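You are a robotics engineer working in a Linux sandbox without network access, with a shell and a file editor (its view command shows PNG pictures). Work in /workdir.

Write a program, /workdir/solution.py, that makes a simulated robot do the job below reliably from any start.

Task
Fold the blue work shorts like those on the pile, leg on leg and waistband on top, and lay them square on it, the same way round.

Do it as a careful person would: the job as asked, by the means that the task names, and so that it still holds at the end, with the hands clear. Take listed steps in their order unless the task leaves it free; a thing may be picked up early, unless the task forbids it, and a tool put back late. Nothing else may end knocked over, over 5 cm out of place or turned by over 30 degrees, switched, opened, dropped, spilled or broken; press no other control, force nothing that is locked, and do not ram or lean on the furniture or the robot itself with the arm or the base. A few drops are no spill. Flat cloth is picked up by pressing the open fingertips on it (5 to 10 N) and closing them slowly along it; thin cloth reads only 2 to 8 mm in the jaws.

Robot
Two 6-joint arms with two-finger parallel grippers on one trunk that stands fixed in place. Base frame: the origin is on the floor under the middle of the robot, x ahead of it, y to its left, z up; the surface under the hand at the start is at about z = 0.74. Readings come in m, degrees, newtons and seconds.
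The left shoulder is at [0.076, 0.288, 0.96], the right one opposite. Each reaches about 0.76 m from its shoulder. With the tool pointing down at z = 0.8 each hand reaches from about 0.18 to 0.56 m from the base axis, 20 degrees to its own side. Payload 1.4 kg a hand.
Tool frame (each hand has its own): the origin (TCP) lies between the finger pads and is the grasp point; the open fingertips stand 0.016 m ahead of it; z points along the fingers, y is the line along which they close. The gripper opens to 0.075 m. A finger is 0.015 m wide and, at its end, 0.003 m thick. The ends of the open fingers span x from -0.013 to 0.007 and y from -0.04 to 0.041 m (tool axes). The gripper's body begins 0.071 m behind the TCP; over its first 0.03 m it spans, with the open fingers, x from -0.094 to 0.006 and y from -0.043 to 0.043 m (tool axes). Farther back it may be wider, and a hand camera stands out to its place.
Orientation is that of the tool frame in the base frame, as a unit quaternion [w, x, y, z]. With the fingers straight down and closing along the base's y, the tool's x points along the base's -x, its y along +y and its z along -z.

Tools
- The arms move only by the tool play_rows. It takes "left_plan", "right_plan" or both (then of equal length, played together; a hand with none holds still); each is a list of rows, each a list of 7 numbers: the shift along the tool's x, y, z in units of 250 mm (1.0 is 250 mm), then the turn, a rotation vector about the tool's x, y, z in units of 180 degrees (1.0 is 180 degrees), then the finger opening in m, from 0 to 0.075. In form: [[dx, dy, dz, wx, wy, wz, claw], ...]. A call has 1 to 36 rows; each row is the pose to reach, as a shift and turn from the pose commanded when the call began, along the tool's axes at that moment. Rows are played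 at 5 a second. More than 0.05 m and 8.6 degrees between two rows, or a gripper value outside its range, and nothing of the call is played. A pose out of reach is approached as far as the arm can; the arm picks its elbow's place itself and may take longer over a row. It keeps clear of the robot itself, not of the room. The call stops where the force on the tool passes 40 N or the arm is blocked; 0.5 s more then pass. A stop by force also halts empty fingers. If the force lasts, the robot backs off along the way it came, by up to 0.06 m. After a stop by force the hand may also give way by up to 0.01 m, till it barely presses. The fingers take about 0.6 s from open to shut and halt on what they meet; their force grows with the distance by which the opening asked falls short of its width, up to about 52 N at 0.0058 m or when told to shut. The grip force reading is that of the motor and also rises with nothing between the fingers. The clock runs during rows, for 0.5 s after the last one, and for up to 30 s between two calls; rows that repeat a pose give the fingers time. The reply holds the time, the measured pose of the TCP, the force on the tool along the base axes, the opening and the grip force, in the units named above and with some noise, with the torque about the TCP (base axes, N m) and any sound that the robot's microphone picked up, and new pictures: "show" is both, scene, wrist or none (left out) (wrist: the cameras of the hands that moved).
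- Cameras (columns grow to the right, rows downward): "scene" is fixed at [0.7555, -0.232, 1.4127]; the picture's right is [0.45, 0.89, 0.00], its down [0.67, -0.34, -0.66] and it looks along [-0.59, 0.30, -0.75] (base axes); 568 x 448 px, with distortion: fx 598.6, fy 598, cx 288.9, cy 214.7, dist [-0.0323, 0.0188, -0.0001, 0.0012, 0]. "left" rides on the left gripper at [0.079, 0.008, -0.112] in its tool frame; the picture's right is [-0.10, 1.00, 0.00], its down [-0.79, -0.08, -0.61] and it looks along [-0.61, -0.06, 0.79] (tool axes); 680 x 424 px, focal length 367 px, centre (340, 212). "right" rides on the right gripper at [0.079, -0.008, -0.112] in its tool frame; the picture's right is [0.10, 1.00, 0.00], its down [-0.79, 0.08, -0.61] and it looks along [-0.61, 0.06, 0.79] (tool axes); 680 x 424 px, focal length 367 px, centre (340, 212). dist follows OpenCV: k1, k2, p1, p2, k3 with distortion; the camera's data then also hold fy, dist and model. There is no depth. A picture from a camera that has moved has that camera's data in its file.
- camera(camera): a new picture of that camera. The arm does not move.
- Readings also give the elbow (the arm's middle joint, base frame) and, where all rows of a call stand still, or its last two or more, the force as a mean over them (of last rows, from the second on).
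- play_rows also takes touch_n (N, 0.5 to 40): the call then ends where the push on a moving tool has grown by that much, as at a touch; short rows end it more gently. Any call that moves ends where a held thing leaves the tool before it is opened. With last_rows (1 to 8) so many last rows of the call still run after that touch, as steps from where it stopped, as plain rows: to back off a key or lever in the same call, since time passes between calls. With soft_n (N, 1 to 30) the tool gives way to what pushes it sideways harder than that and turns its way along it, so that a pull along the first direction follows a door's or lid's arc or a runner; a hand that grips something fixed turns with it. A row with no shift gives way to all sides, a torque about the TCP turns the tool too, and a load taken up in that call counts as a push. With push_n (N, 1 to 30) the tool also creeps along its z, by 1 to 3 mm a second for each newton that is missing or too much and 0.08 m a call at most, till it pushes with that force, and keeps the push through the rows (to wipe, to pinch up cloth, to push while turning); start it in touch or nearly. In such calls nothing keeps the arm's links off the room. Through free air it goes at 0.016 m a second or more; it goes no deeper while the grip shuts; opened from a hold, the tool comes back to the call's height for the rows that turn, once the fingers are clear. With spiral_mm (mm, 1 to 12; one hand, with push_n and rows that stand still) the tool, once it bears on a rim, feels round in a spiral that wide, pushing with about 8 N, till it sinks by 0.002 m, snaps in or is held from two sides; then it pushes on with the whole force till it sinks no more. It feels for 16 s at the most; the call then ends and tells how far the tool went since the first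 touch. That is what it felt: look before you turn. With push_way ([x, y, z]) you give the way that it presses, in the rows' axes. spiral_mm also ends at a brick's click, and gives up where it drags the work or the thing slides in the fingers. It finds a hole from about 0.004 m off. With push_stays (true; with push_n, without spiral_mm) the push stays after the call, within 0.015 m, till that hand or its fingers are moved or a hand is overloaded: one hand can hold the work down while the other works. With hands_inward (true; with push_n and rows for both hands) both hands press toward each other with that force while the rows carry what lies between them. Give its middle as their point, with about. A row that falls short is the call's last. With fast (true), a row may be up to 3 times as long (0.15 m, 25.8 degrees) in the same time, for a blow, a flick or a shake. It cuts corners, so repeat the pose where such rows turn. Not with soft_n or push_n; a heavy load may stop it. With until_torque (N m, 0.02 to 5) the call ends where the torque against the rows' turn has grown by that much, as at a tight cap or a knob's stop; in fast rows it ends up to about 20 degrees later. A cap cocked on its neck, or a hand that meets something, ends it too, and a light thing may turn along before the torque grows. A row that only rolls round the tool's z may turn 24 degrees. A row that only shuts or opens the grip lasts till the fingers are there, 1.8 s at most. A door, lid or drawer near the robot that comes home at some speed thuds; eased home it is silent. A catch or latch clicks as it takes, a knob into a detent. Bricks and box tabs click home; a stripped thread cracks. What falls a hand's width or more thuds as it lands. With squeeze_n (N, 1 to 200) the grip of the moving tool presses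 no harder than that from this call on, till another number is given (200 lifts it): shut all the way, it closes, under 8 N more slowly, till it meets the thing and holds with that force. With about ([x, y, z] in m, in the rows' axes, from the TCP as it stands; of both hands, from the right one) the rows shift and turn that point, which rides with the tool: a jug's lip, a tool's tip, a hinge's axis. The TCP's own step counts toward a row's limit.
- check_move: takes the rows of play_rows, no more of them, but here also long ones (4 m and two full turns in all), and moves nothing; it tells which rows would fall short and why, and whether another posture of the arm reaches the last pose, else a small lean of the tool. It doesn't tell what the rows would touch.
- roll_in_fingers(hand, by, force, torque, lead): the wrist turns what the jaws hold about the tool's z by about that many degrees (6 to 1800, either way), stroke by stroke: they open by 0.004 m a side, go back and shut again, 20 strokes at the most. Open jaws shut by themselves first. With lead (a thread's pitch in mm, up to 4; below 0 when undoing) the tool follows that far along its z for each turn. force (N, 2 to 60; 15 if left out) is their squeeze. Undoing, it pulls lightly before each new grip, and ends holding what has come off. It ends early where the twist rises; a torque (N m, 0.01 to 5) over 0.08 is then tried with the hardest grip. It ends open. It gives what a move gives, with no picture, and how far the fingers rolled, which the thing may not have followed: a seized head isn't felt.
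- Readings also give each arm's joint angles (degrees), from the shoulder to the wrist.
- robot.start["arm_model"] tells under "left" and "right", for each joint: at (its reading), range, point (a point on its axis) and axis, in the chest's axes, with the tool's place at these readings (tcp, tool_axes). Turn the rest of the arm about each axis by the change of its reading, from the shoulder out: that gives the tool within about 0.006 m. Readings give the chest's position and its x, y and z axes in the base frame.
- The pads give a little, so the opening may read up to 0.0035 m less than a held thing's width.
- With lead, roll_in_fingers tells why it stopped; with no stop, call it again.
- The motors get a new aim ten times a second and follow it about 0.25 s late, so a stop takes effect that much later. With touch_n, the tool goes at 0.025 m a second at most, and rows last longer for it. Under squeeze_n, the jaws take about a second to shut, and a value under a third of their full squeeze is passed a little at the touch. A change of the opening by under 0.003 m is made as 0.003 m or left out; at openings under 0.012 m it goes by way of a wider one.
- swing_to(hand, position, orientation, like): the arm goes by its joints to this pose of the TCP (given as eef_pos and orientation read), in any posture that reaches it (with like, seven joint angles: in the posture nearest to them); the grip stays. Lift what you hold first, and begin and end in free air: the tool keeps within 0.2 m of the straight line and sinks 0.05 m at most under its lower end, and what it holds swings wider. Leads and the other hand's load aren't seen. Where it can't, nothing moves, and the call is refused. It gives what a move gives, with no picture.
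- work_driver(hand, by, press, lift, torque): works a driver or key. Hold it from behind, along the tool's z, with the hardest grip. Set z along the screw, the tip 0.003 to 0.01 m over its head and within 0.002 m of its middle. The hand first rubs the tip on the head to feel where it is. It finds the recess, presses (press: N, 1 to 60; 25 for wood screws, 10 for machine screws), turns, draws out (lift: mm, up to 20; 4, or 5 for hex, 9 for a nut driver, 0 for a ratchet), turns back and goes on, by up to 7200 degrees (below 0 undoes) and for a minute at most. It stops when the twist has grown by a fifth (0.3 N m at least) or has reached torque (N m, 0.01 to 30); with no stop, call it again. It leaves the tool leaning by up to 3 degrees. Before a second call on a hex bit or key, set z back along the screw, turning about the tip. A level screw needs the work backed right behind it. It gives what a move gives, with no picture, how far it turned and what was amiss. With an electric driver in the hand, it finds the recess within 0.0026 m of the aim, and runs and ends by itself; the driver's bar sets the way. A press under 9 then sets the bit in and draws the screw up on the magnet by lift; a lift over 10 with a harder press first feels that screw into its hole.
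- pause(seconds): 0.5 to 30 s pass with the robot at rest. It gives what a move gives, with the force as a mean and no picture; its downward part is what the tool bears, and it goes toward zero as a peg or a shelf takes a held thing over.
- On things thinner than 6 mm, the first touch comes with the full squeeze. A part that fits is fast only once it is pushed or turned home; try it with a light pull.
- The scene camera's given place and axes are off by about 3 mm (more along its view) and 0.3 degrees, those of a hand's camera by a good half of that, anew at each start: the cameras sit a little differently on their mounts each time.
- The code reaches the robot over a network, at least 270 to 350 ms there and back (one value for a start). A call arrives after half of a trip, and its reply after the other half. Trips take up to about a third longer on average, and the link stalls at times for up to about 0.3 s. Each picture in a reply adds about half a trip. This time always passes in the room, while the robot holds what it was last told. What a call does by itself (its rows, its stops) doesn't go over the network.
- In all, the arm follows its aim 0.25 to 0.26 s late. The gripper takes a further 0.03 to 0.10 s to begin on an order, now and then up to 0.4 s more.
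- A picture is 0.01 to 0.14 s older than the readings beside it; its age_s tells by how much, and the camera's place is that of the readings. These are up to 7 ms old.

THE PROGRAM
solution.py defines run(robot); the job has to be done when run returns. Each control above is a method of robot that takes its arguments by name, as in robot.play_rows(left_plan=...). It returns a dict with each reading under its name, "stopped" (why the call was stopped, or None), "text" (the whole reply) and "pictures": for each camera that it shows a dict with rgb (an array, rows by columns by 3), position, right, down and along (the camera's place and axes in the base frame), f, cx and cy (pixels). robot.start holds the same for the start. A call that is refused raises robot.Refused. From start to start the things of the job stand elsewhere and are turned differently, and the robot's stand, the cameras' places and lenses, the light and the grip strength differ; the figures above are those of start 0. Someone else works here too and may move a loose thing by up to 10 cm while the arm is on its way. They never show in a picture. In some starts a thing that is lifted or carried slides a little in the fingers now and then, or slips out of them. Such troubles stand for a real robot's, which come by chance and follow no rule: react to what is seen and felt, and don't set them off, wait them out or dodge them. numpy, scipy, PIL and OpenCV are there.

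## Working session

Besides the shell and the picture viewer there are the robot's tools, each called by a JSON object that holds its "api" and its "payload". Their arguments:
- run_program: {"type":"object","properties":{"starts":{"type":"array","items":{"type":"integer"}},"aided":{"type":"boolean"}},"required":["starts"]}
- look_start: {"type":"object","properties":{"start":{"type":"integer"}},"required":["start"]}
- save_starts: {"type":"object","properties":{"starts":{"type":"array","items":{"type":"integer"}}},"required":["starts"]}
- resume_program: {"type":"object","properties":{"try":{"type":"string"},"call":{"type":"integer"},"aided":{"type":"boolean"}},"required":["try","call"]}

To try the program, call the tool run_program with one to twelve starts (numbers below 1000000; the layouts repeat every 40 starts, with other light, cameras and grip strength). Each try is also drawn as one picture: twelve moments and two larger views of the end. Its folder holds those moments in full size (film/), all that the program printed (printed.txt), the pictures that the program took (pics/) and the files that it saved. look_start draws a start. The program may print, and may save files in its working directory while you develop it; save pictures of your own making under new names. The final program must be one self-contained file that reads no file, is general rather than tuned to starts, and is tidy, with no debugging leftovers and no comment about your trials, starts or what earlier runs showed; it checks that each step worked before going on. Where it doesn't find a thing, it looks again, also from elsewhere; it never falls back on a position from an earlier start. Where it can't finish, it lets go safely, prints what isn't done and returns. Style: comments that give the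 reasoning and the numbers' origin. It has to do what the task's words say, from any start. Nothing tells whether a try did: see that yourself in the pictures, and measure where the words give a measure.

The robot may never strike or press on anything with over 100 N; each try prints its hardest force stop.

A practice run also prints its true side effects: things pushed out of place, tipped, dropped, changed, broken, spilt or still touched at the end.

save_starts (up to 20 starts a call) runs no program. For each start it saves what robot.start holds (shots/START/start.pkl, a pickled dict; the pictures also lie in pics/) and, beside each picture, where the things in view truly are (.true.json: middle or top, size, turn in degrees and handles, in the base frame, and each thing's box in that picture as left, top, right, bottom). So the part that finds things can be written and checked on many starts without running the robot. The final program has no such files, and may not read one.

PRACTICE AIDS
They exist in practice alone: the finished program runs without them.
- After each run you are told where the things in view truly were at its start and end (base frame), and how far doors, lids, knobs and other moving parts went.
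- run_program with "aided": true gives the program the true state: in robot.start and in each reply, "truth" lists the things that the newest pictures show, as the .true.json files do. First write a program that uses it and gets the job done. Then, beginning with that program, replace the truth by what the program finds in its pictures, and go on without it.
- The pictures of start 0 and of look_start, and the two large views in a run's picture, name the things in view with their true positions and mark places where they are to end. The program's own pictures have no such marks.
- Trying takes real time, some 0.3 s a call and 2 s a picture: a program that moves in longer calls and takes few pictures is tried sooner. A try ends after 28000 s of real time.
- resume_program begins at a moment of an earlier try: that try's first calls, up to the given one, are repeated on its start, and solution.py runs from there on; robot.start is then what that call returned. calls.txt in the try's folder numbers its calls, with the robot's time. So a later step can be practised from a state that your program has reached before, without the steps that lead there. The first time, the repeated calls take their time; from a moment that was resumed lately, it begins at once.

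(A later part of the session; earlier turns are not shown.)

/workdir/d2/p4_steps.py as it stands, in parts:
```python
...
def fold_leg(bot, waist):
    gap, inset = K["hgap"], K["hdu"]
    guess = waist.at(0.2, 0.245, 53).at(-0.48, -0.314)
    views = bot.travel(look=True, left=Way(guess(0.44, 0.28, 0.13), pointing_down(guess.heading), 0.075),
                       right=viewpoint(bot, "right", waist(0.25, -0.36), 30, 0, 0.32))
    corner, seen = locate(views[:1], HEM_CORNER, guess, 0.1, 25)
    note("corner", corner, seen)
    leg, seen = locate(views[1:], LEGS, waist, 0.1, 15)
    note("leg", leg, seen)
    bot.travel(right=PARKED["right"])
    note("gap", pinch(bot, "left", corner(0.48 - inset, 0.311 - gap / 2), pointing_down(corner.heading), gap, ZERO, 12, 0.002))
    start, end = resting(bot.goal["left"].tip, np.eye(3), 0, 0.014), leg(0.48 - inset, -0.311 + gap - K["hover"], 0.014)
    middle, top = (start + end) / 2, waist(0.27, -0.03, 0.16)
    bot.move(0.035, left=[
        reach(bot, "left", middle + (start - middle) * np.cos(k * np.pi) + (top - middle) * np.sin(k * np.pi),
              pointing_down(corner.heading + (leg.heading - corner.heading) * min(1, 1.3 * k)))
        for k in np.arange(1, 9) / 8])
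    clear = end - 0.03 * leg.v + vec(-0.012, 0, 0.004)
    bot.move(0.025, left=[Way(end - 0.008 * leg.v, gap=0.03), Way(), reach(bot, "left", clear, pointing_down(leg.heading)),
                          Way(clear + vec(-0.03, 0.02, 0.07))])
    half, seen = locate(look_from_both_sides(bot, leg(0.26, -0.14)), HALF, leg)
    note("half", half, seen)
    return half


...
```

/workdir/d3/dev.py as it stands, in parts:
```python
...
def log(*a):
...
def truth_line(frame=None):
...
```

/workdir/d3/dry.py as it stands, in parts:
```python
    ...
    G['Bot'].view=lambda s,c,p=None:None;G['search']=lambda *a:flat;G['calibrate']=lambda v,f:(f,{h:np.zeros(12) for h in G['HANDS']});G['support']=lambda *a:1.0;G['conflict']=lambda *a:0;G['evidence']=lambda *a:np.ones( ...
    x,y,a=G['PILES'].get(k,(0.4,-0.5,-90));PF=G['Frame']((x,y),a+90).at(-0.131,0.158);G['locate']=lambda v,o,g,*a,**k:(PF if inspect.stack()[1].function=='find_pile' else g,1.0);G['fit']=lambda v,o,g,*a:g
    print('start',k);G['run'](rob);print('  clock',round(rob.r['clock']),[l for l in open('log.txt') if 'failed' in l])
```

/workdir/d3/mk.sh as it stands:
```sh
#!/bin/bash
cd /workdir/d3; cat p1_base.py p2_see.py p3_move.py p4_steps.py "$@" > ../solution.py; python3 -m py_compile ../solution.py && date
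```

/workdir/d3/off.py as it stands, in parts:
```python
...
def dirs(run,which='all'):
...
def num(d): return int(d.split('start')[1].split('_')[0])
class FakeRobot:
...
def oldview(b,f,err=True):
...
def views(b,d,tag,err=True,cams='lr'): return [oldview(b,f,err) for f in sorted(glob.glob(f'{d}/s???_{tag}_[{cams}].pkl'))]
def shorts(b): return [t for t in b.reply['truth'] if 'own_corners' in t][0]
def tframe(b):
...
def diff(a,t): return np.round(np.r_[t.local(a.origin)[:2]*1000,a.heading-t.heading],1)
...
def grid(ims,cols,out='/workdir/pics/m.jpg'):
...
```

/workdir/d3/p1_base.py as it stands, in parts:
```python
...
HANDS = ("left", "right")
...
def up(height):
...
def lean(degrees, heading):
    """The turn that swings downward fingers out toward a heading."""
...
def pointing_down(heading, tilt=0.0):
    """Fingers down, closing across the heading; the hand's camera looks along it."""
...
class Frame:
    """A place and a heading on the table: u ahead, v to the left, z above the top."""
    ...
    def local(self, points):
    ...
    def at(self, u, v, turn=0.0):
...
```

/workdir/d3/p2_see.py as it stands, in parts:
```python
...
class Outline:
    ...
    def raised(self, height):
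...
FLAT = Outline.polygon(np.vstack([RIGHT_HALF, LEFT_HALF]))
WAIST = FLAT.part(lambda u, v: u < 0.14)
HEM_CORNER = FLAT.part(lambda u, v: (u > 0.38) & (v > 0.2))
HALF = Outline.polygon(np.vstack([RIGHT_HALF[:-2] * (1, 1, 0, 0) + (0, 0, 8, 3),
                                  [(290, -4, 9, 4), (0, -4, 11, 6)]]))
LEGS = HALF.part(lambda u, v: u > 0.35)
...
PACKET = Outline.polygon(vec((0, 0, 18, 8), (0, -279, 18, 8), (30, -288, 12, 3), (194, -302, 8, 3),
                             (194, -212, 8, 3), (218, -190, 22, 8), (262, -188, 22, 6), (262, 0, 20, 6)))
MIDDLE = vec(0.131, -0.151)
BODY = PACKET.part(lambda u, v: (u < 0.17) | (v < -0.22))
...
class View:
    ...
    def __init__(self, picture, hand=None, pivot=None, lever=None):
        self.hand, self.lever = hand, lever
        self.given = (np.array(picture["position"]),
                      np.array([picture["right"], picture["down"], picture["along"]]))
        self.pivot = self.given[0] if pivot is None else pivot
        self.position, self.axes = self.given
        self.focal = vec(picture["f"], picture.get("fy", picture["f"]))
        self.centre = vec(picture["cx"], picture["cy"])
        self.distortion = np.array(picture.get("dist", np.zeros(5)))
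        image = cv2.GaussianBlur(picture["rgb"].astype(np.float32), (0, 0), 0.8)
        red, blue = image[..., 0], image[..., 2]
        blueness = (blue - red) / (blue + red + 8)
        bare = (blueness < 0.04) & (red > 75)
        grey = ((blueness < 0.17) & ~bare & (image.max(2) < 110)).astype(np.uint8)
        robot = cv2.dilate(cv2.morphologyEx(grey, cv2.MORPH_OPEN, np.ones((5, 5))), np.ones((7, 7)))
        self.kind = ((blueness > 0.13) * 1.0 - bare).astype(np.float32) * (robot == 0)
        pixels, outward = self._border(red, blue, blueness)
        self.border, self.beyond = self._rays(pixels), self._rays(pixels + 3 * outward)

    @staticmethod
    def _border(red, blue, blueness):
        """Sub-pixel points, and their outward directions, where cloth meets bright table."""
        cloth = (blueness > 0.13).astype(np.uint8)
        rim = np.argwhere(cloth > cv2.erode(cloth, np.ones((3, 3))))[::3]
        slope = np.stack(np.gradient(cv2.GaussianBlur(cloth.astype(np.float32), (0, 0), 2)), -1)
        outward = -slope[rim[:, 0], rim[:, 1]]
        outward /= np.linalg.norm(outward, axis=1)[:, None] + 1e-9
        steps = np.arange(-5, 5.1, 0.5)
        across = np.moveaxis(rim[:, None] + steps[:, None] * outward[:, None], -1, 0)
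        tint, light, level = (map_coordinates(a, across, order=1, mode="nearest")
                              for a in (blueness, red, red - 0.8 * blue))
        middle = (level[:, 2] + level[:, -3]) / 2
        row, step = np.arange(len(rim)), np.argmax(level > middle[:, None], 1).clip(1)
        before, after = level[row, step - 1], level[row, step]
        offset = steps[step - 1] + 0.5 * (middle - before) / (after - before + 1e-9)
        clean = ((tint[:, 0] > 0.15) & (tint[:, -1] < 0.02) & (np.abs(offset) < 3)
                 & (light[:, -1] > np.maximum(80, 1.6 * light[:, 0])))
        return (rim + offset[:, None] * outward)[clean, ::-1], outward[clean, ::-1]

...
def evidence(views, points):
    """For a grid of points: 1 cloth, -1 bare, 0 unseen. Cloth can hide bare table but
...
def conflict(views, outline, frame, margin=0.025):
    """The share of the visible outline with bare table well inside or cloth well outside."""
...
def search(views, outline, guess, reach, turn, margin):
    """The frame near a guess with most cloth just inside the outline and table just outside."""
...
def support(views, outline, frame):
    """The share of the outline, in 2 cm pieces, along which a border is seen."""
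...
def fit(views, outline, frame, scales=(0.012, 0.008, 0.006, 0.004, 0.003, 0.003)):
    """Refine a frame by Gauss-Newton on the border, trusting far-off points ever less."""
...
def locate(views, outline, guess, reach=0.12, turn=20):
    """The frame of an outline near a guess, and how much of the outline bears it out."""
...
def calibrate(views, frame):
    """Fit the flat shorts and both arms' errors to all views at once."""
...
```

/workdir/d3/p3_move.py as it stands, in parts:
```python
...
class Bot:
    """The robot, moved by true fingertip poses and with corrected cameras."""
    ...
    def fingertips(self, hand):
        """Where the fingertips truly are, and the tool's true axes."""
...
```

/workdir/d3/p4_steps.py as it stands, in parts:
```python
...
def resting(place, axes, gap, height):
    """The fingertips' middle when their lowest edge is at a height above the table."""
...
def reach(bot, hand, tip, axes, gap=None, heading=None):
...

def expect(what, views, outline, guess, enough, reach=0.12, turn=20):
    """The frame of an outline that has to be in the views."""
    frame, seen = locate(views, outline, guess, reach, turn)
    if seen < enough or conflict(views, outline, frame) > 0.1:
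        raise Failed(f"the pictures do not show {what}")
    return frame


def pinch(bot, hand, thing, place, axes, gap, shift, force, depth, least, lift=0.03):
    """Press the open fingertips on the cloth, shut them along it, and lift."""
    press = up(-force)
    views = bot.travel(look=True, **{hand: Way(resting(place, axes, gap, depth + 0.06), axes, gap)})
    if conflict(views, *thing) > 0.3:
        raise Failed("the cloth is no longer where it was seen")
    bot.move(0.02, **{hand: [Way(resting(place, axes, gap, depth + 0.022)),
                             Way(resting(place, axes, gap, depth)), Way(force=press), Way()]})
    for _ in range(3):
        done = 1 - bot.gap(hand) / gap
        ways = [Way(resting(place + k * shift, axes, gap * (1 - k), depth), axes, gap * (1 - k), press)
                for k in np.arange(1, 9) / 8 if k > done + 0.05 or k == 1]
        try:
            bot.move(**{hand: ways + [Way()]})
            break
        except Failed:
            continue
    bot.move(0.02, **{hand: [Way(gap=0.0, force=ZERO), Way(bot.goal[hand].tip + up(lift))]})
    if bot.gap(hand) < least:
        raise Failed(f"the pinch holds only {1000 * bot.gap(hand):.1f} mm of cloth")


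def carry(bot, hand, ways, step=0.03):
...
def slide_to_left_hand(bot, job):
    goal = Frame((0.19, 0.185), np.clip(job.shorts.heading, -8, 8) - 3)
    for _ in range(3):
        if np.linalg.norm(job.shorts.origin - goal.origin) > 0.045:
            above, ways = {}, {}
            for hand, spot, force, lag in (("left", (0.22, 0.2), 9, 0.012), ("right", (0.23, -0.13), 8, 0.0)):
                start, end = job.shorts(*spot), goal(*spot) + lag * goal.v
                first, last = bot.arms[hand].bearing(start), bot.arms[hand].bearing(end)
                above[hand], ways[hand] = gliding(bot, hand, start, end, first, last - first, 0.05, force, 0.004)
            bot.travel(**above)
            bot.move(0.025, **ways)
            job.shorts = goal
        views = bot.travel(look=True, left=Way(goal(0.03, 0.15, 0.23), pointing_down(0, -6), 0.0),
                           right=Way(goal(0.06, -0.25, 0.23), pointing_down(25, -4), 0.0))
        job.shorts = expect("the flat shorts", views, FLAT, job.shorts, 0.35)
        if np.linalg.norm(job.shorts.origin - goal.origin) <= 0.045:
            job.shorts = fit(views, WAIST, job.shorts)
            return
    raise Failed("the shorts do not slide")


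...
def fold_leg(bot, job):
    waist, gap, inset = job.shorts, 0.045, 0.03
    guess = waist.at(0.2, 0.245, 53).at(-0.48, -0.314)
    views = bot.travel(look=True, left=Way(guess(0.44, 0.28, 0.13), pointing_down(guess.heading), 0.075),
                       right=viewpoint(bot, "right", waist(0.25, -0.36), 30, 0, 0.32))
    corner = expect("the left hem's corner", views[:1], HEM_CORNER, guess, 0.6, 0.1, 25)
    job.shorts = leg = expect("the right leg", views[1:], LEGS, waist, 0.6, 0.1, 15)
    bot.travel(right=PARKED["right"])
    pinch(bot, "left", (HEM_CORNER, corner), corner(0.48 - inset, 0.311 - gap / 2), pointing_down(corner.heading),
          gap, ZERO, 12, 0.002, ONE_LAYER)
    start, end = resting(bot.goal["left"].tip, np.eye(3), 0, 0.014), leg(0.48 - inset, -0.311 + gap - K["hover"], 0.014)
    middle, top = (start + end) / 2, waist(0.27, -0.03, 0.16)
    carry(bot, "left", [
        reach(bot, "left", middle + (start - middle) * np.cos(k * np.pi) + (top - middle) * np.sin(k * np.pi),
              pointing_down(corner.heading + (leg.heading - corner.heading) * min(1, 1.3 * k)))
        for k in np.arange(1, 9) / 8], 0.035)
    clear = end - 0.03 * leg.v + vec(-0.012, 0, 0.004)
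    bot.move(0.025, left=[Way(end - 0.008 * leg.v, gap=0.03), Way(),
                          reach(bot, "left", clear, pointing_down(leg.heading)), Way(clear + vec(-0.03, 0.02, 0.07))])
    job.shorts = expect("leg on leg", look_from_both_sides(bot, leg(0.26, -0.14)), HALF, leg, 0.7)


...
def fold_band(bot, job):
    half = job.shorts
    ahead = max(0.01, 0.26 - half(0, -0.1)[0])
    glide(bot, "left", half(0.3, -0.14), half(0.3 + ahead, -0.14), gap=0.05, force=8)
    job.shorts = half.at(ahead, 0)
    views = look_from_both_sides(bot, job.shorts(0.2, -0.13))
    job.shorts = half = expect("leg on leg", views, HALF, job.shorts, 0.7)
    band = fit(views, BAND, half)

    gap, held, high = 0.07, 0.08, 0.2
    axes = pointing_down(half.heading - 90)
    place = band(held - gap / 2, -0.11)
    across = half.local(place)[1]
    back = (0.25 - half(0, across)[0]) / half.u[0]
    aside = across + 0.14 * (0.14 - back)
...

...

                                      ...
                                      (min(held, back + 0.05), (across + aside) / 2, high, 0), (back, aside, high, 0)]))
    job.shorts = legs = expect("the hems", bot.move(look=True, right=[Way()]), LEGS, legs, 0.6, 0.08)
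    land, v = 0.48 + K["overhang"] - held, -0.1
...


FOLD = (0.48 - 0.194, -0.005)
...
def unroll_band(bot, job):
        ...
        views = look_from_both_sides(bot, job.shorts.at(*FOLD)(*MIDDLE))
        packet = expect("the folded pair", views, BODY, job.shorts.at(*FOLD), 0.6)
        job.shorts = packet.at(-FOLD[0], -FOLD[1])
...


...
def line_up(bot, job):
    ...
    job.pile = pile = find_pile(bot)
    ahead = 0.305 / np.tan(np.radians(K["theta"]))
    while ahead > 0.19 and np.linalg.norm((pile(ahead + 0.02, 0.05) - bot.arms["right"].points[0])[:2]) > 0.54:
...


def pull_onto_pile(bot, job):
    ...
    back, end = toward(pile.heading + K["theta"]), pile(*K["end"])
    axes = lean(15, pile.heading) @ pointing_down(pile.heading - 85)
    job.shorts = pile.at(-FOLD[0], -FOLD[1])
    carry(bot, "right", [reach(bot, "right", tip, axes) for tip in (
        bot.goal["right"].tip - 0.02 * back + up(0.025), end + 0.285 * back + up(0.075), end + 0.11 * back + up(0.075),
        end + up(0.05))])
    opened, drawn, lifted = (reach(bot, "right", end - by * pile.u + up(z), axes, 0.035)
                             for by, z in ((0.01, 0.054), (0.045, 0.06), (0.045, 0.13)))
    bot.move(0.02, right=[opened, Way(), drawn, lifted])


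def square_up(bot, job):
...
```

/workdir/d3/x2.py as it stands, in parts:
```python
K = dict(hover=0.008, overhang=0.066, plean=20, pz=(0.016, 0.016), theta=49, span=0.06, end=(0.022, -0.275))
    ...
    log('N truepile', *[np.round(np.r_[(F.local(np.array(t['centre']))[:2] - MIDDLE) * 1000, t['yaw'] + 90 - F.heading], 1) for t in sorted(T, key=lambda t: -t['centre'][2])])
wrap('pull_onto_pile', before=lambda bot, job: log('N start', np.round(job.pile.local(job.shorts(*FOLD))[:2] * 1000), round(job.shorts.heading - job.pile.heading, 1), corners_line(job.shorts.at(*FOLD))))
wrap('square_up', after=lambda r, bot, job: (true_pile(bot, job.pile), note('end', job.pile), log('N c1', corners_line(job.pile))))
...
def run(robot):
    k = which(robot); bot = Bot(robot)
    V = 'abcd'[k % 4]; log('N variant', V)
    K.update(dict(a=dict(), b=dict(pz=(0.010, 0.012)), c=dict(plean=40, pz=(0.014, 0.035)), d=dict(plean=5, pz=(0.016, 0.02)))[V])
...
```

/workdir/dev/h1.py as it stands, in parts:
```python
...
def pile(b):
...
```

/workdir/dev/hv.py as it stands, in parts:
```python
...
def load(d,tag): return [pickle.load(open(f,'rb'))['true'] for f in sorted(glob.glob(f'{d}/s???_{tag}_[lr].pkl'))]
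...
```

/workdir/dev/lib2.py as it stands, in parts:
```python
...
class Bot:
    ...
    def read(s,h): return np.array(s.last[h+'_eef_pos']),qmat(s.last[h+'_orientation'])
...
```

```bash
cd /workdir/d3; python3 - <<'E'
s=open('p4_steps.py').read()
s=s.replace('''def expect(what, views, outline, guess, enough, reach=0.12, turn=20):
    """The frame of an outline that has to be in the views."""
    frame, seen = locate(views, outline, guess, reach, turn)
    if seen < enough or conflict(views, outline, frame) > 0.1:
''','''def expect(what, views, outline, guess, reach=0.12, turn=20):
    """The frame of an outline that has to be in the views."""
    frame, seen = locate(views, outline, guess, reach, turn)
    if seen < 0.6 or conflict(views, outline, frame) > 0.15:
''')
s=s.replace('''        job.shorts = expect("the flat shorts", views, FLAT, job.shorts, 0.35)
        if np.linalg.norm(job.shorts.origin - goal.origin) <= 0.045:
            job.shorts = fit(views, WAIST, job.shorts)
            return
''','''        job.shorts = expect("the waist", views, WAIST, locate(views, FLAT, job.shorts)[0], 0, 0)
        if np.linalg.norm(job.shorts.origin - goal.origin) <= 0.05:
            return
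''').replace("> 0.045:\n            above","> 0.05:\n            above")
s=s.replace("guess, 0.6, 0.1, 25)","guess, 0.1, 25)").replace("waist, 0.6, 0.1, 15)","waist, 0.1, 15)").replace("HALF, leg, 0.7)","HALF, leg)").replace("HALF, job.shorts, 0.7)","HALF, job.shorts)").replace("LEGS, legs, 0.6, 0.08)","LEGS, legs, 0.08)").replace("job.shorts.at(*FOLD), 0.6)","job.shorts.at(*FOLD))")
a=s.index("    ahead = 0.305 / np.tan");b=s.index("    for _ in range(3):\n        packet = job.shorts.at(*FOLD)")
s=s[:a]+"    goal = pile.at(K['ahead'], K['aside'])\n"+s[b:]
a=s.index("    axes = lean(15, pile.heading) @ pointing_down(pile.heading - 85)");b=s.index("    opened, drawn, lifted")
s=s[:a]+'''    axes = lean(15, pile.heading) @ pointing_down(pile.heading - 85)
    leaned = lean(K["lean"], pile.heading) @ pointing_down(pile.heading - 85)
    job.shorts = pile.at(-FOLD[0], -FOLD[1])
    tip, lift = bot.goal["right"].tip, K["lift"]
    first = resting(tip, axes, 0, lift) if K["rise"] else tip - 0.02 * back + up(0.025)
    joins = min(0.285, (K["ahead"] - 0.01) / np.cos(np.radians(K["theta"])))
    for way in (reach(bot, "right", first, leaned), reach(bot, "right", end + joins * back + up(lift), leaned),
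                reach(bot, "right", end + 0.11 * back + up(min(lift, 0.03 + lift / 2 + 0.01)), leaned), reach(bot, "right", end + up(0.05), axes)):
        carry(bot, "right", [way]); log('N drag', np.round(pile.local(bot.fingertips('right')[0]) * 1000), truth_line(pile))
'''+s[b:]
open('p4_steps.py','w').write(s)
s=open('x2.py').read()
a=s.index("    V = 'abcd'");b=s.index("    try:")
s=s[:a]+'''    V = {0: 'ac', 24: 'cd', 17: 'ba', 21: 'cb', 25: 'be', 10: 'dc', 22: 'cf', 15: 'ad', 19: 'cf', 23: 'bb', 8: 'ce', 18: 'dg'}[k]; log('N variant', V)
    K.update(dict(a=dict(), b=dict(pz=(0.010, 0.012)), c=dict(plean=40, pz=(0.014, 0.035)), d=dict(plean=5, pz=(0.016, 0.02)))[V[0]])
    K.update(zip(('ahead', 'aside', 'lift', 'lean', 'theta', 'rise'), dict(a=(0.295, 0.305, 0.075, 15, 46, 0), b=(0.28, 0.33, 0.1, 40, 49, 1), c=(0.18, 0.34, 0.12, 15, 48, 1), d=(0.18, 0.34, 0.12, 45, 48, 1),
       e=(0.12, 0.34, 0.16, 45, 45, 1), f=(0.18, 0.34, 0.16, 30, 48, 1), g=(0.22, 0.34, 0.1, 30, 47, 1))[V[1]]))
'''+s[b:]
open('x2.py','w').write(s)
s=open('dry.py').read()
s=s.replace("G['PILES'].get(k,","{**G['PILES'],17:(0.381,-0.518,-84),25:(0.454,-0.515,-112),22:(0.382,-0.611,-76),15:(0.397,-0.581,-72),19:(0.475,-0.62,-109),18:(0.405,-0.541,-76)}.get(k,")
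open('dry.py','w').write(s)
E
./mk.sh dev.py x2.py; python3 dry.py 0,24,17,21,25,10,22,15,19,23,8,18 | cut -c1-200
cat > t1.py <<'E'
from off import *
for d in dirs('016'):
    b=Bot(FakeRobot(num(d)));V=views(b,d,'slidetolefthand');f=locate(V,FLAT,Frame((0.19,0.185),1))[0];w,s=locate(V,WAIST,f,0,0);print(num(d),round(s,2),round(conflict(V,WAIST,w),2),diff(w,tframe(b)),end='; ')
for d in dirs('015'):
    b=Bot(FakeRobot(num(d)));o=[]
    def fr(t):
        l=[l for l in open(d+'/log.txt') if l.startswith('N '+t+' ')][-1].split('(')[1].split(')')[0].split();return Frame((float(l[0])/1000,float(l[1])/1000),float(l[2]))
    V=views(b,d,'foldleg');o+=[conflict(V[:1],HEM_CORNER,fr('corner')),conflict(V[1:2],LEGS,fr('leg')),conflict(V[2:],HALF,fr('half')),conflict(views(b,d,'smoothandadvance'),HALF,fr('half2'))]
    V=views(b,d,'foldband');o+=[conflict(V[:1],LEGS,fr('legs'))];V=[V[0]]+V[-1:];V=[oldview(b,f) for f in sorted(glob.glob(d+'/s???_foldband_?.pkl'))[-2:]];p,s=locate(V,BODY,fr('legs').at(0.286,-0.005));o+=[s,conflict(V,BODY,p)]
    lip = np.array([[(0.232, v, 0.015) for v in np.arange(-0.16, -0.025, 0.005)]]);o+=[np.mean(evidence(V,lip@p.axes.T+p.origin)<0)]
    print(num(d),np.round(o,2),diff(p,fr('legs').at(0.286,-0.005)))
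E
python3 t1.py
```

```text
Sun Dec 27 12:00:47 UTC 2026
start 0
  clock 187 []
start 24
  clock 188 []
start 17
  clock 185 []
start 21
  clock 196 []
start 25
  clock 188 []
start 10
  clock 195 []
start 22
  clock 194 []
start 15
  clock 187 []
start 19
  clock 197 []
start 23
  clock 186 []
start 8
  clock 185 []
start 18
  clock 185 []
0 1.0 0.0 [-7.3  1.5  0.5]; 8 1.0 0.0 [-4.4  2.1  0. ]; 10 0.97 0.0 [ 2.8  1.3 -0.3]; 15 0.97 0.0 [-5.4  2.8 -0.1]; 17 1.0 0.0 [-8.5  4.2 -0.3]; 18 1.0 0.0 [-5.   0.7  0.3]; 19 1.0 0.0 [-6.5  6.5  0. ]; 21 0.77 0.0 [-0.5 -2.5  0.6]; 22 1.0 0.0 [-12.5   3.8  -0.3]; 23 1.0 0.0 [-2.8  4.   0.3]; 24 1.0 0.0 [-5.7  1.2  0.5]; 25 1.0 0.0 [-4.8  1.6  0.5]; 0 [0.   0.04 0.   0.   0.   1.   0.   0.41] [-5.1 -5.7  0.8]
1 [0.   0.04 0.   0.   0.   1.   0.   0.  ] [-8.8 -6.3  0.7]
2 [0.   0.06 0.   0.   0.   0.89 0.   1.  ] [-6.3 -4.5 -0.1]
3 [0.   0.   0.   0.   0.   1.   0.   0.41] [-10.3  -9.9   1.8]
4 [0.   0.04 0.   0.   0.   0.95 0.   1.  ] [-2.  -5.7 -0.1]
5 [0.   0.03 0.   0.   0.   0.92 0.   1.  ] [-4.7 -6.6  0.6]
6 [0.   0.02 0.11 0.1  0.   0.97 0.41 1.  ] [ 4.7 -3.6 -0.9]
7 [0.   0.04 0.02 0.   0.   0.95 0.   1.  ] [-6.7 -6.1  0.6]
9 [0.   0.06 0.   0.   0.   0.89 0.   1.  ] [-2.9 -6.5  0.5]
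11 [0.   0.03 0.   0.   0.   1.   0.   0.  ] [-9.8 -4.   0.6]
13 [0.   0.04 0.   0.   0.   1.   0.   0.74] [-5.9 -7.1  1.3]
14 [0.   0.04 0.   0.   0.   0.89 0.   0.  ] [-13.2  -3.9  -0.1]
```

```bash
cd /workdir/d3; cat > t2.py <<'E'
from off import *
ims=[]
for f in sys.argv[1:]:
    k=int(f.split('start')[1].split('/')[0]);b=Bot(FakeRobot(k));v=oldview(b,f);im=pickle.load(open(f,'rb'))['rgb'][:,:,::-1]
    m=np.zeros_like(im);m[v.kind>0]=(255,80,0);m[v.kind<0]=(200,200,200);ims+=[cv2.resize(im,None,fx=.6,fy=.6),cv2.resize(m,None,fx=.6,fy=.6)]
grid(ims,4)
E
python3 t2.py $(ls /workdir/runs/015_start6/s???_foldband_?.pkl | tail -2) $(ls /workdir/runs/016_start8/s???_lineup_r.pkl | head -2)
```

```text
(no output)
```

View /workdir/pics/m.jpg

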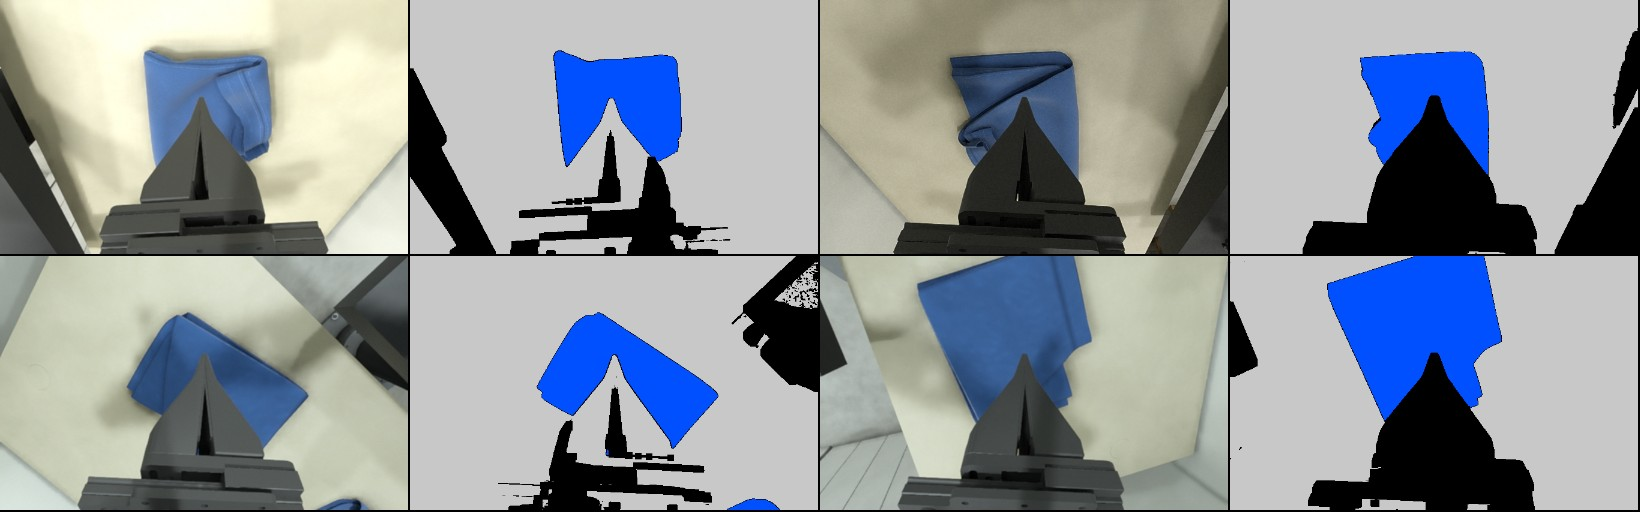

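```bash
cd /workdir/d3; cat > t3.py <<'E'
from off import *
R=[];acc={}
for f in sorted(glob.glob('/workdir/runs/01[3456]_*/s???_*_[lr].pkl')):
    p=pickle.load(open(f,'rb'));h=p['cam'];g=p['read'][h+'_finger_gap']
    if g>0.002: continue
    im=cv2.GaussianBlur(p['rgb'].astype(np.float32),(0,0),0.8);r,b=im[...,0],im[...,2];bl=(b-r)/(b+r+8)
    t=np.percentile(r[bl<0.04],85);m=np.zeros(r.shape,np.uint8);cv2.fillConvexPoly(m,np.array([(337,185),(265,325),(410,325)]),1)
    fr=r[m>0];R.append((t,np.percentile(fr,50)/t,np.percentile(fr,95)/t,np.percentile(fr,95)))
    acc.setdefault(h,[]).append((r/t<0.55)&(bl<0.13))
R=np.array(R);print(len(R));print(np.percentile(R,[0,5,25,50,75,95,99,100],axis=0))
cv2.imwrite('/workdir/pics/m.jpg',np.hstack([255*np.mean(acc[h],0) for h in HANDS]))
E
python3 t3.py
```

```text
663
[[132.369   0.152   0.17   26.735]
 [158.308   0.174   0.19   33.444]
 [176.388   0.21    0.231  44.681]
 [188.206   0.278   0.307  56.96 ]
 [201.245   0.322   0.358  67.387]
 [230.763   0.349   0.391  82.537]
 [254.609   0.362   0.405  91.055]
 [254.869   0.409   0.459  96.103]][ WARN:0@9.575] global loadsave.cpp:1063 imwrite_ Unsupported depth image for selected encoder is fallbacked to CV_8U.
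```

View /workdir/pics/m.jpg

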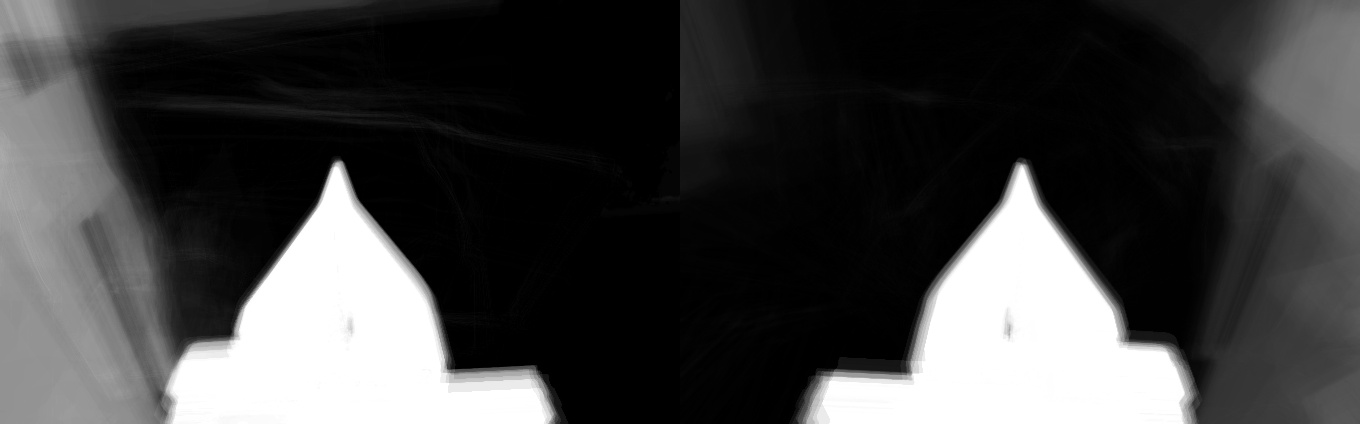

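```bash
cd /workdir/d3; python3 - <<'E'
s=open('p2_see.py').read()
s=s.replace('''        bare = (blueness < 0.04) & (red > 75)
        grey = ((blueness < 0.17) & ~bare & (image.max(2) < 110)).astype(np.uint8)
''','''        table = np.percentile(np.r_[red[(blueness < 0.04) & (red > 110)], 140], 75)
        bare = (blueness < 0.04) & (red > 0.5 * table)
        grey = ((blueness < 0.17) & ~bare & (image.max(2) < 0.6 * table)).astype(np.uint8)
''')
s=s.replace("self._border(red, blue, blueness)","self._border(red, blue, blueness, table)").replace("def _border(red, blue, blueness)","def _border(red, blue, blueness, table)").replace("np.maximum(80, 1.6 * light[:, 0])","np.maximum(0.47 * table, 1.6 * light[:, 0])")
open('p2_see.py','w').write(s)
E
python3 t1.py | tail -12; cat > t4.py <<'E'
from off import *
for d in dirs('015')+dirs('016'):
    b=Bot(FakeRobot(num(d)));V=views(b,d,'survey',False,'lrs');f,e=calibrate(V,search(V,FLAT,Frame((0.22,0),0),0.24,30,0.03));o=[l for l in open(d+'/log.txt') if l.startswith('N flat')]
    x=pickle.load(open(sorted(glob.glob(d+'/s009*.pkl'))[0],'rb'))['x']
    print(num(d),round(support(V,FLAT,f),2),round(max(np.abs(e[h]-x[h]).max() for h in HANDS),4),end='; ')
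for d in dirs('015'):
    b=Bot(FakeRobot(num(d)));V=views(b,d,'findpile')[-2:];P=PACKET.raised(0.012);f,s=locate(V,P,Frame((0.4,-0.52),0).at(*-MIDDLE),0.18,30);print(num(d),round(s,2),round(conflict(V,P,f),2),end='; ')
E
python3 t4.py; ./mk.sh dev.py x2.py
```

```text
0 1.0 0.0 [-7.3  1.5  0.5]; 8 1.0 0.0 [-4.4  2.1  0. ]; 10 0.97 0.0 [ 2.8  1.3 -0.3]; 15 0.97 0.0 [-5.4  2.8 -0.1]; 17 1.0 0.0 [-8.5  4.2 -0.3]; 18 1.0 0.0 [-5.   0.7  0.3]; 19 1.0 0.0 [-6.5  6.5  0. ]; 21 0.8 0.0 [-0.6 -2.5  0.6]; 22 1.0 0.0 [-12.5   3.8  -0.3]; 23 1.0 0.0 [-2.8  4.   0.3]; 24 1.0 0.0 [-5.7  1.2  0.5]; 25 1.0 0.0 [-4.8  1.6  0.5]; 0 [0.   0.04 0.   0.   0.   0.95 0.   0.41] [-5.2 -5.8  0.9]
1 [0.   0.04 0.   0.   0.   1.   0.   0.  ] [-8.8 -6.3  0.7]
2 [0.   0.06 0.   0.   0.   1.   0.   1.  ] [-6.6 -5.1  0.2]
3 [0.   0.   0.   0.   0.   1.   0.   0.41] [-10.3  -9.9   1.7]
4 [0.   0.04 0.   0.   0.   1.   0.   1.  ] [-2.1 -6.   0. ]
5 [0.   0.03 0.   0.   0.   0.92 0.   1.  ] [-4.7 -6.6  0.6]
6 [0.   0.01 0.   0.   0.   0.97 0.   1.  ] [ 4.7 -3.6 -0.9]
7 [0.   0.04 0.   0.   0.   0.95 0.   1.  ] [-6.7 -6.1  0.6]
9 [0.   0.06 0.   0.   0.   0.89 0.   1.  ] [-3.  -6.6  0.6]
11 [0.   0.03 0.   0.   0.   1.   0.   0.  ] [-9.8 -4.   0.6]
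13 [0.   0.04 0.   0.   0.   1.   0.   0.7 ] [-5.8 -7.   1.2]
14 [0.   0.04 0.   0.   0.   0.89 0.   0.  ] [-13.1  -3.9  -0.1]
0 1.0 0.0; 1 0.98 0.0017; 2 0.97 0.0006; 3 0.97 0.0005; 4 0.97 0.0; 5 0.97 0.0008; 6 0.98 0.0039; 7 0.97 0.0004; 9 0.98 0.0024; 11 0.97 0.0007; 13 0.97 0.0002; 14 1.0 0.0001; 0 1.0 0.0; 8 1.0 0.0; 10 0.99 0.0009; 15 0.97 0.0033; 17 0.98 0.0007; 18 1.0 0.0; 19 1.0 0.0003; 21 0.86 0.0; 22 0.99 0.0003; 23 0.99 0.001; 24 0.98 0.0026; 25 0.97 0.0007; 0 0.89 0.0; 1 0.91 0.0; 2 0.93 0.0; 3 0.95 0.0; 4 0.93 0.0; 5 0.98 0.0; 6 0.93 0.0; 7 0.91 0.0; 9 0.93 0.0; 11 0.91 0.0; 13 0.93 0.0; 14 0.93 0.0; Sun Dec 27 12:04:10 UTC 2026
```

{"api": "run_program", "payload": {"starts": [0,8,24,17,21,25,10,18,22,15,19,23], "aided": true}}

```text
start 0: the program ran to its end; ended at 200 s after 64 calls; force stops 0; side effects: none; picture: runs/017_start0/film.png
truly, at the start (base frame, m): blue work shorts middle [0.476, -0.05, 0.743], its own corners (two of the hem, then the upper outer ends) [[0.735, -0.35, 0.746], [0.691, 0.283, 0.746], [0.221, 0.131, 0.747], [0.249, -0.261, 0.751]], the middle of its top edge [0.235, -0.067, 0.742], 100% lying open; folded blue shorts middle [0.446, -0.565, 0.764], turned -101.0 degrees; folded blue shorts middle [0.431, -0.554, 0.748], turned -104.0 degrees
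truly, at the end (base frame, m): blue work shorts middle [0.419, -0.534, 0.784], its own corners (two of the hem, then the upper outer ends) [[0.43, -0.56, 0.773], [0.448, -0.592, 0.774], [0.557, -0.618, 0.775], [0.546, -0.623, 0.794]], the middle of its top edge [0.592, -0.444, 0.798], 27% lying open; folded blue shorts middle [0.446, -0.565, 0.764], turned -101.0 degrees; folded blue shorts middle [0.431, -0.554, 0.748], turned -104.0 degrees

start 8: the program ran to its end; ended at 201 s after 64 calls; force stops 0; side effects: none; picture: runs/017_start8/film.png
truly, at the start (base frame, m): blue work shorts middle [0.476, 0.05, 0.743], its own corners (two of the hem, then the upper outer ends) [[0.735, -0.25, 0.746], [0.691, 0.383, 0.746], [0.221, 0.231, 0.747], [0.249, -0.161, 0.751]], the middle of its top edge [0.235, 0.033, 0.742], 100% lying open; folded blue shorts middle [0.441, -0.465, 0.764], turned -77.0 degrees; folded blue shorts middle [0.424, -0.463, 0.748], turned -80.0 degrees
truly, at the end (base frame, m): blue work shorts middle [0.394, -0.437, 0.786], its own corners (two of the hem, then the upper outer ends) [[0.42, -0.43, 0.773], [0.461, -0.481, 0.774], [0.548, -0.42, 0.775], [0.535, -0.467, 0.781]], the middle of its top edge [0.491, -0.292, 0.8], 26% lying open; folded blue shorts middle [0.441, -0.465, 0.764], turned -77.0 degrees; folded blue shorts middle [0.424, -0.463, 0.748], turned -80.0 degrees

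start 24: the program ran to its end; ended at 205 s after 64 calls; force stops 0; side effects: none; picture: runs/017_start24/film.png
truly, at the start (base frame, m): blue work shorts middle [0.426, 0.0, 0.743], its own corners (two of the hem, then the upper outer ends) [[0.685, -0.3, 0.746], [0.641, 0.333, 0.746], [0.171, 0.181, 0.747], [0.199, -0.211, 0.751]], the middle of its top edge [0.185, -0.017, 0.742], 100% lying open; folded blue shorts middle [0.39, -0.56, 0.764], turned -107.0 degrees; folded blue shorts middle [0.381, -0.544, 0.748], turned -110.0 degrees
truly, at the end (base frame, m): blue work shorts middle [0.37, -0.529, 0.784], its own corners (two of the hem, then the upper outer ends) [[0.387, -0.55, 0.773], [0.39, -0.586, 0.773], [0.505, -0.614, 0.776], [0.485, -0.626, 0.788]], the middle of its top edge [0.543, -0.452, 0.8], 27% lying open; folded blue shorts middle [0.39, -0.56, 0.764], turned -107.0 degrees; folded blue shorts middle [0.381, -0.544, 0.748], turned -110.0 degrees

start 17: the program ran to its end; ended at 202 s after 64 calls; force stops 0; side effects: none; picture: runs/017_start17/film.png
truly, at the start (base frame, m): blue work shorts middle [0.426, 0.0, 0.743], its own corners (two of the hem, then the upper outer ends) [[0.685, -0.3, 0.746], [0.641, 0.333, 0.746], [0.171, 0.181, 0.747], [0.199, -0.211, 0.751]], the middle of its top edge [0.185, -0.017, 0.742], 100% lying open
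truly, at the end (base frame, m): blue work shorts middle [0.369, -0.515, 0.782], its own corners (two of the hem, then the upper outer ends) [[0.473, -0.67, 0.768], [0.457, -0.686, 0.778], [0.519, -0.547, 0.775], [0.496, -0.568, 0.808]], the middle of its top edge [0.506, -0.392, 0.799], 30% lying open; folded blue shorts middle [0.381, -0.518, 0.764], turned -84.0 degrees; folded blue shorts middle [0.363, -0.518, 0.748], turned -86.0 degrees

start 21: the program ran to its end; ended at 220 s after 66 calls; force stops 0; side effects: none; picture: runs/017_start21/film.png
truly, at the start (base frame, m): blue work shorts middle [0.426, -0.1, 0.743], its own corners (two of the hem, then the upper outer ends) [[0.685, -0.4, 0.746], [0.641, 0.233, 0.746], [0.171, 0.081, 0.747], [0.199, -0.311, 0.751]], the middle of its top edge [0.185, -0.117, 0.742], 100% lying open; folded blue shorts middle [0.425, -0.629, 0.764], turned -88.0 degrees; folded blue shorts middle [0.405, -0.632, 0.748], turned -91.0 degrees
truly, at the end (base frame, m): blue work shorts middle [0.407, -0.606, 0.782], its own corners (two of the hem, then the upper outer ends) [[0.509, -0.768, 0.77], [0.505, -0.768, 0.789], [0.557, -0.635, 0.775], [0.542, -0.653, 0.797]], the middle of its top edge [0.536, -0.474, 0.802], 30% lying open

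start 25: the program ran to its end; ended at 203 s after 64 calls; force stops 0; side effects: none; picture: runs/017_start25/film.png
truly, at the start (base frame, m): blue work shorts middle [0.426, 0.0, 0.743], its own corners (two of the hem, then the upper outer ends) [[0.685, -0.3, 0.746], [0.641, 0.333, 0.746], [0.171, 0.181, 0.747], [0.199, -0.211, 0.751]], the middle of its top edge [0.185, -0.017, 0.742], 100% lying open
truly, at the end (base frame, m): blue work shorts middle [0.427, -0.465, 0.784], its own corners (two of the hem, then the upper outer ends) [[0.443, -0.494, 0.774], [0.439, -0.515, 0.773], [0.572, -0.537, 0.774], [0.545, -0.565, 0.788]], the middle of its top edge [0.598, -0.388, 0.793], 27% lying open

start 10: the program ran to its end; ended at 215 s after 66 calls; force stops 0; side effects: none; picture: runs/017_start10/film.png
truly, at the start (base frame, m): blue work shorts middle [0.426, -0.1, 0.743], its own corners (two of the hem, then the upper outer ends) [[0.685, -0.4, 0.746], [0.641, 0.233, 0.746], [0.171, 0.081, 0.747], [0.199, -0.311, 0.751]], the middle of its top edge [0.185, -0.117, 0.742], 100% lying open; folded blue shorts middle [0.395, -0.617, 0.764], turned -88.0 degrees; folded blue shorts middle [0.376, -0.619, 0.748], turned -90.0 degrees
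truly, at the end (base frame, m): blue work shorts middle [0.364, -0.59, 0.783], its own corners (two of the hem, then the upper outer ends) [[0.398, -0.606, 0.773], [0.41, -0.629, 0.773], [0.513, -0.62, 0.775], [0.501, -0.641, 0.797]], the middle of its top edge [0.494, -0.46, 0.802], 27% lying open; folded blue shorts middle [0.395, -0.617, 0.764], turned -88.0 degrees; folded blue shorts middle [0.376, -0.619, 0.748], turned -90.0 degrees

start 18: the program ran to its end; ended at 202 s after 64 calls; force stops 0; side effects: none; picture: runs/017_start18/film.png
truly, at the start (base frame, m): blue work shorts middle [0.442, 0.065, 0.743], its own corners (two of the hem, then the upper outer ends) [[0.714, -0.223, 0.747], [0.642, 0.407, 0.747], [0.179, 0.234, 0.747], [0.225, -0.156, 0.751]], the middle of its top edge [0.202, 0.037, 0.742], 100% lying open
truly, at the end (base frame, m): blue work shorts middle [0.387, -0.528, 0.782], its own corners (two of the hem, then the upper outer ends) [[0.507, -0.63, 0.773], [0.511, -0.671, 0.784], [0.538, -0.541, 0.774], [0.525, -0.559, 0.792]], the middle of its top edge [0.495, -0.38, 0.8], 30% lying open; folded blue shorts middle [0.405, -0.541, 0.764], turned -76.0 degrees; folded blue shorts middle [0.387, -0.538, 0.748], turned -79.0 degrees

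start 22: the program ran to its end; ended at 216 s after 66 calls; force stops 0; side effects: none; picture: runs/017_start22/film.png
truly, at the start (base frame, m): blue work shorts middle [0.426, -0.1, 0.743], its own corners (two of the hem, then the upper outer ends) [[0.685, -0.4, 0.746], [0.641, 0.233, 0.746], [0.171, 0.081, 0.747], [0.199, -0.311, 0.751]], the middle of its top edge [0.185, -0.117, 0.742], 100% lying open
truly, at the end (base frame, m): blue work shorts middle [0.355, -0.59, 0.785], its own corners (two of the hem, then the upper outer ends) [[0.321, -0.574, 0.773], [0.378, -0.612, 0.774], [0.512, -0.588, 0.773], [0.501, -0.624, 0.785]], the middle of its top edge [0.466, -0.451, 0.799], 26% lying open; folded blue shorts middle [0.382, -0.611, 0.764], turned -76.0 degrees; folded blue shorts middle [0.364, -0.608, 0.748], turned -79.0 degrees

start 15: the program ran to its end; ended at 207 s after 64 calls; force stops 0; side effects: none; picture: runs/017_start15/film.png
truly, at the start (base frame, m): blue work shorts middle [0.426, -0.05, 0.743], its own corners (two of the hem, then the upper outer ends) [[0.685, -0.35, 0.746], [0.641, 0.283, 0.746], [0.171, 0.131, 0.747], [0.199, -0.261, 0.751]], the middle of its top edge [0.185, -0.067, 0.742], 100% lying open
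truly, at the end (base frame, m): blue work shorts middle [0.38, -0.56, 0.785], its own corners (two of the hem, then the upper outer ends) [[0.391, -0.566, 0.773], [0.436, -0.605, 0.773], [0.538, -0.564, 0.775], [0.531, -0.579, 0.794]], the middle of its top edge [0.486, -0.399, 0.798], 26% lying open; folded blue shorts middle [0.397, -0.581, 0.764], turned -72.0 degrees; folded blue shorts middle [0.375, -0.576, 0.748], turned -75.0 degrees

start 19: the program ran to its end; ended at 213 s after 66 calls; force stops 0; side effects: none; picture: runs/017_start19/film.png
truly, at the start (base frame, m): blue work shorts middle [0.476, -0.1, 0.743], its own corners (two of the hem, then the upper outer ends) [[0.735, -0.4, 0.746], [0.691, 0.233, 0.746], [0.221, 0.081, 0.747], [0.249, -0.311, 0.751]], the middle of its top edge [0.235, -0.117, 0.742], 100% lying open
truly, at the end (base frame, m): blue work shorts middle [0.457, -0.588, 0.785], its own corners (two of the hem, then the upper outer ends) [[0.455, -0.574, 0.773], [0.462, -0.618, 0.773], [0.598, -0.661, 0.781], [0.562, -0.696, 0.781]], the middle of its top edge [0.625, -0.528, 0.798], 27% lying open; folded blue shorts middle [0.458, -0.604, 0.748], turned -112.0 degrees

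start 23: the program ran to its end; ended at 204 s after 65 calls; force stops 0; side effects: none; picture: runs/017_start23/film.png
truly, at the start (base frame, m): blue work shorts middle [0.426, 0.0, 0.743], its own corners (two of the hem, then the upper outer ends) [[0.685, -0.3, 0.746], [0.641, 0.333, 0.746], [0.171, 0.181, 0.747], [0.199, -0.211, 0.751]], the middle of its top edge [0.185, -0.017, 0.742], 100% lying open; folded blue shorts middle [0.407, -0.531, 0.764], turned -91.0 degrees; folded blue shorts middle [0.387, -0.532, 0.748], turned -93.0 degrees
truly, at the end (base frame, m): blue work shorts middle [0.381, -0.513, 0.782], its own corners (two of the hem, then the upper outer ends) [[0.475, -0.675, 0.774], [0.456, -0.676, 0.792], [0.535, -0.553, 0.775], [0.516, -0.563, 0.806]], the middle of its top edge [0.521, -0.382, 0.799], 30% lying open; folded blue shorts middle [0.407, -0.531, 0.764], turned -90.0 degrees; folded blue shorts middle [0.387, -0.532, 0.748], turned -93.0 degrees
```

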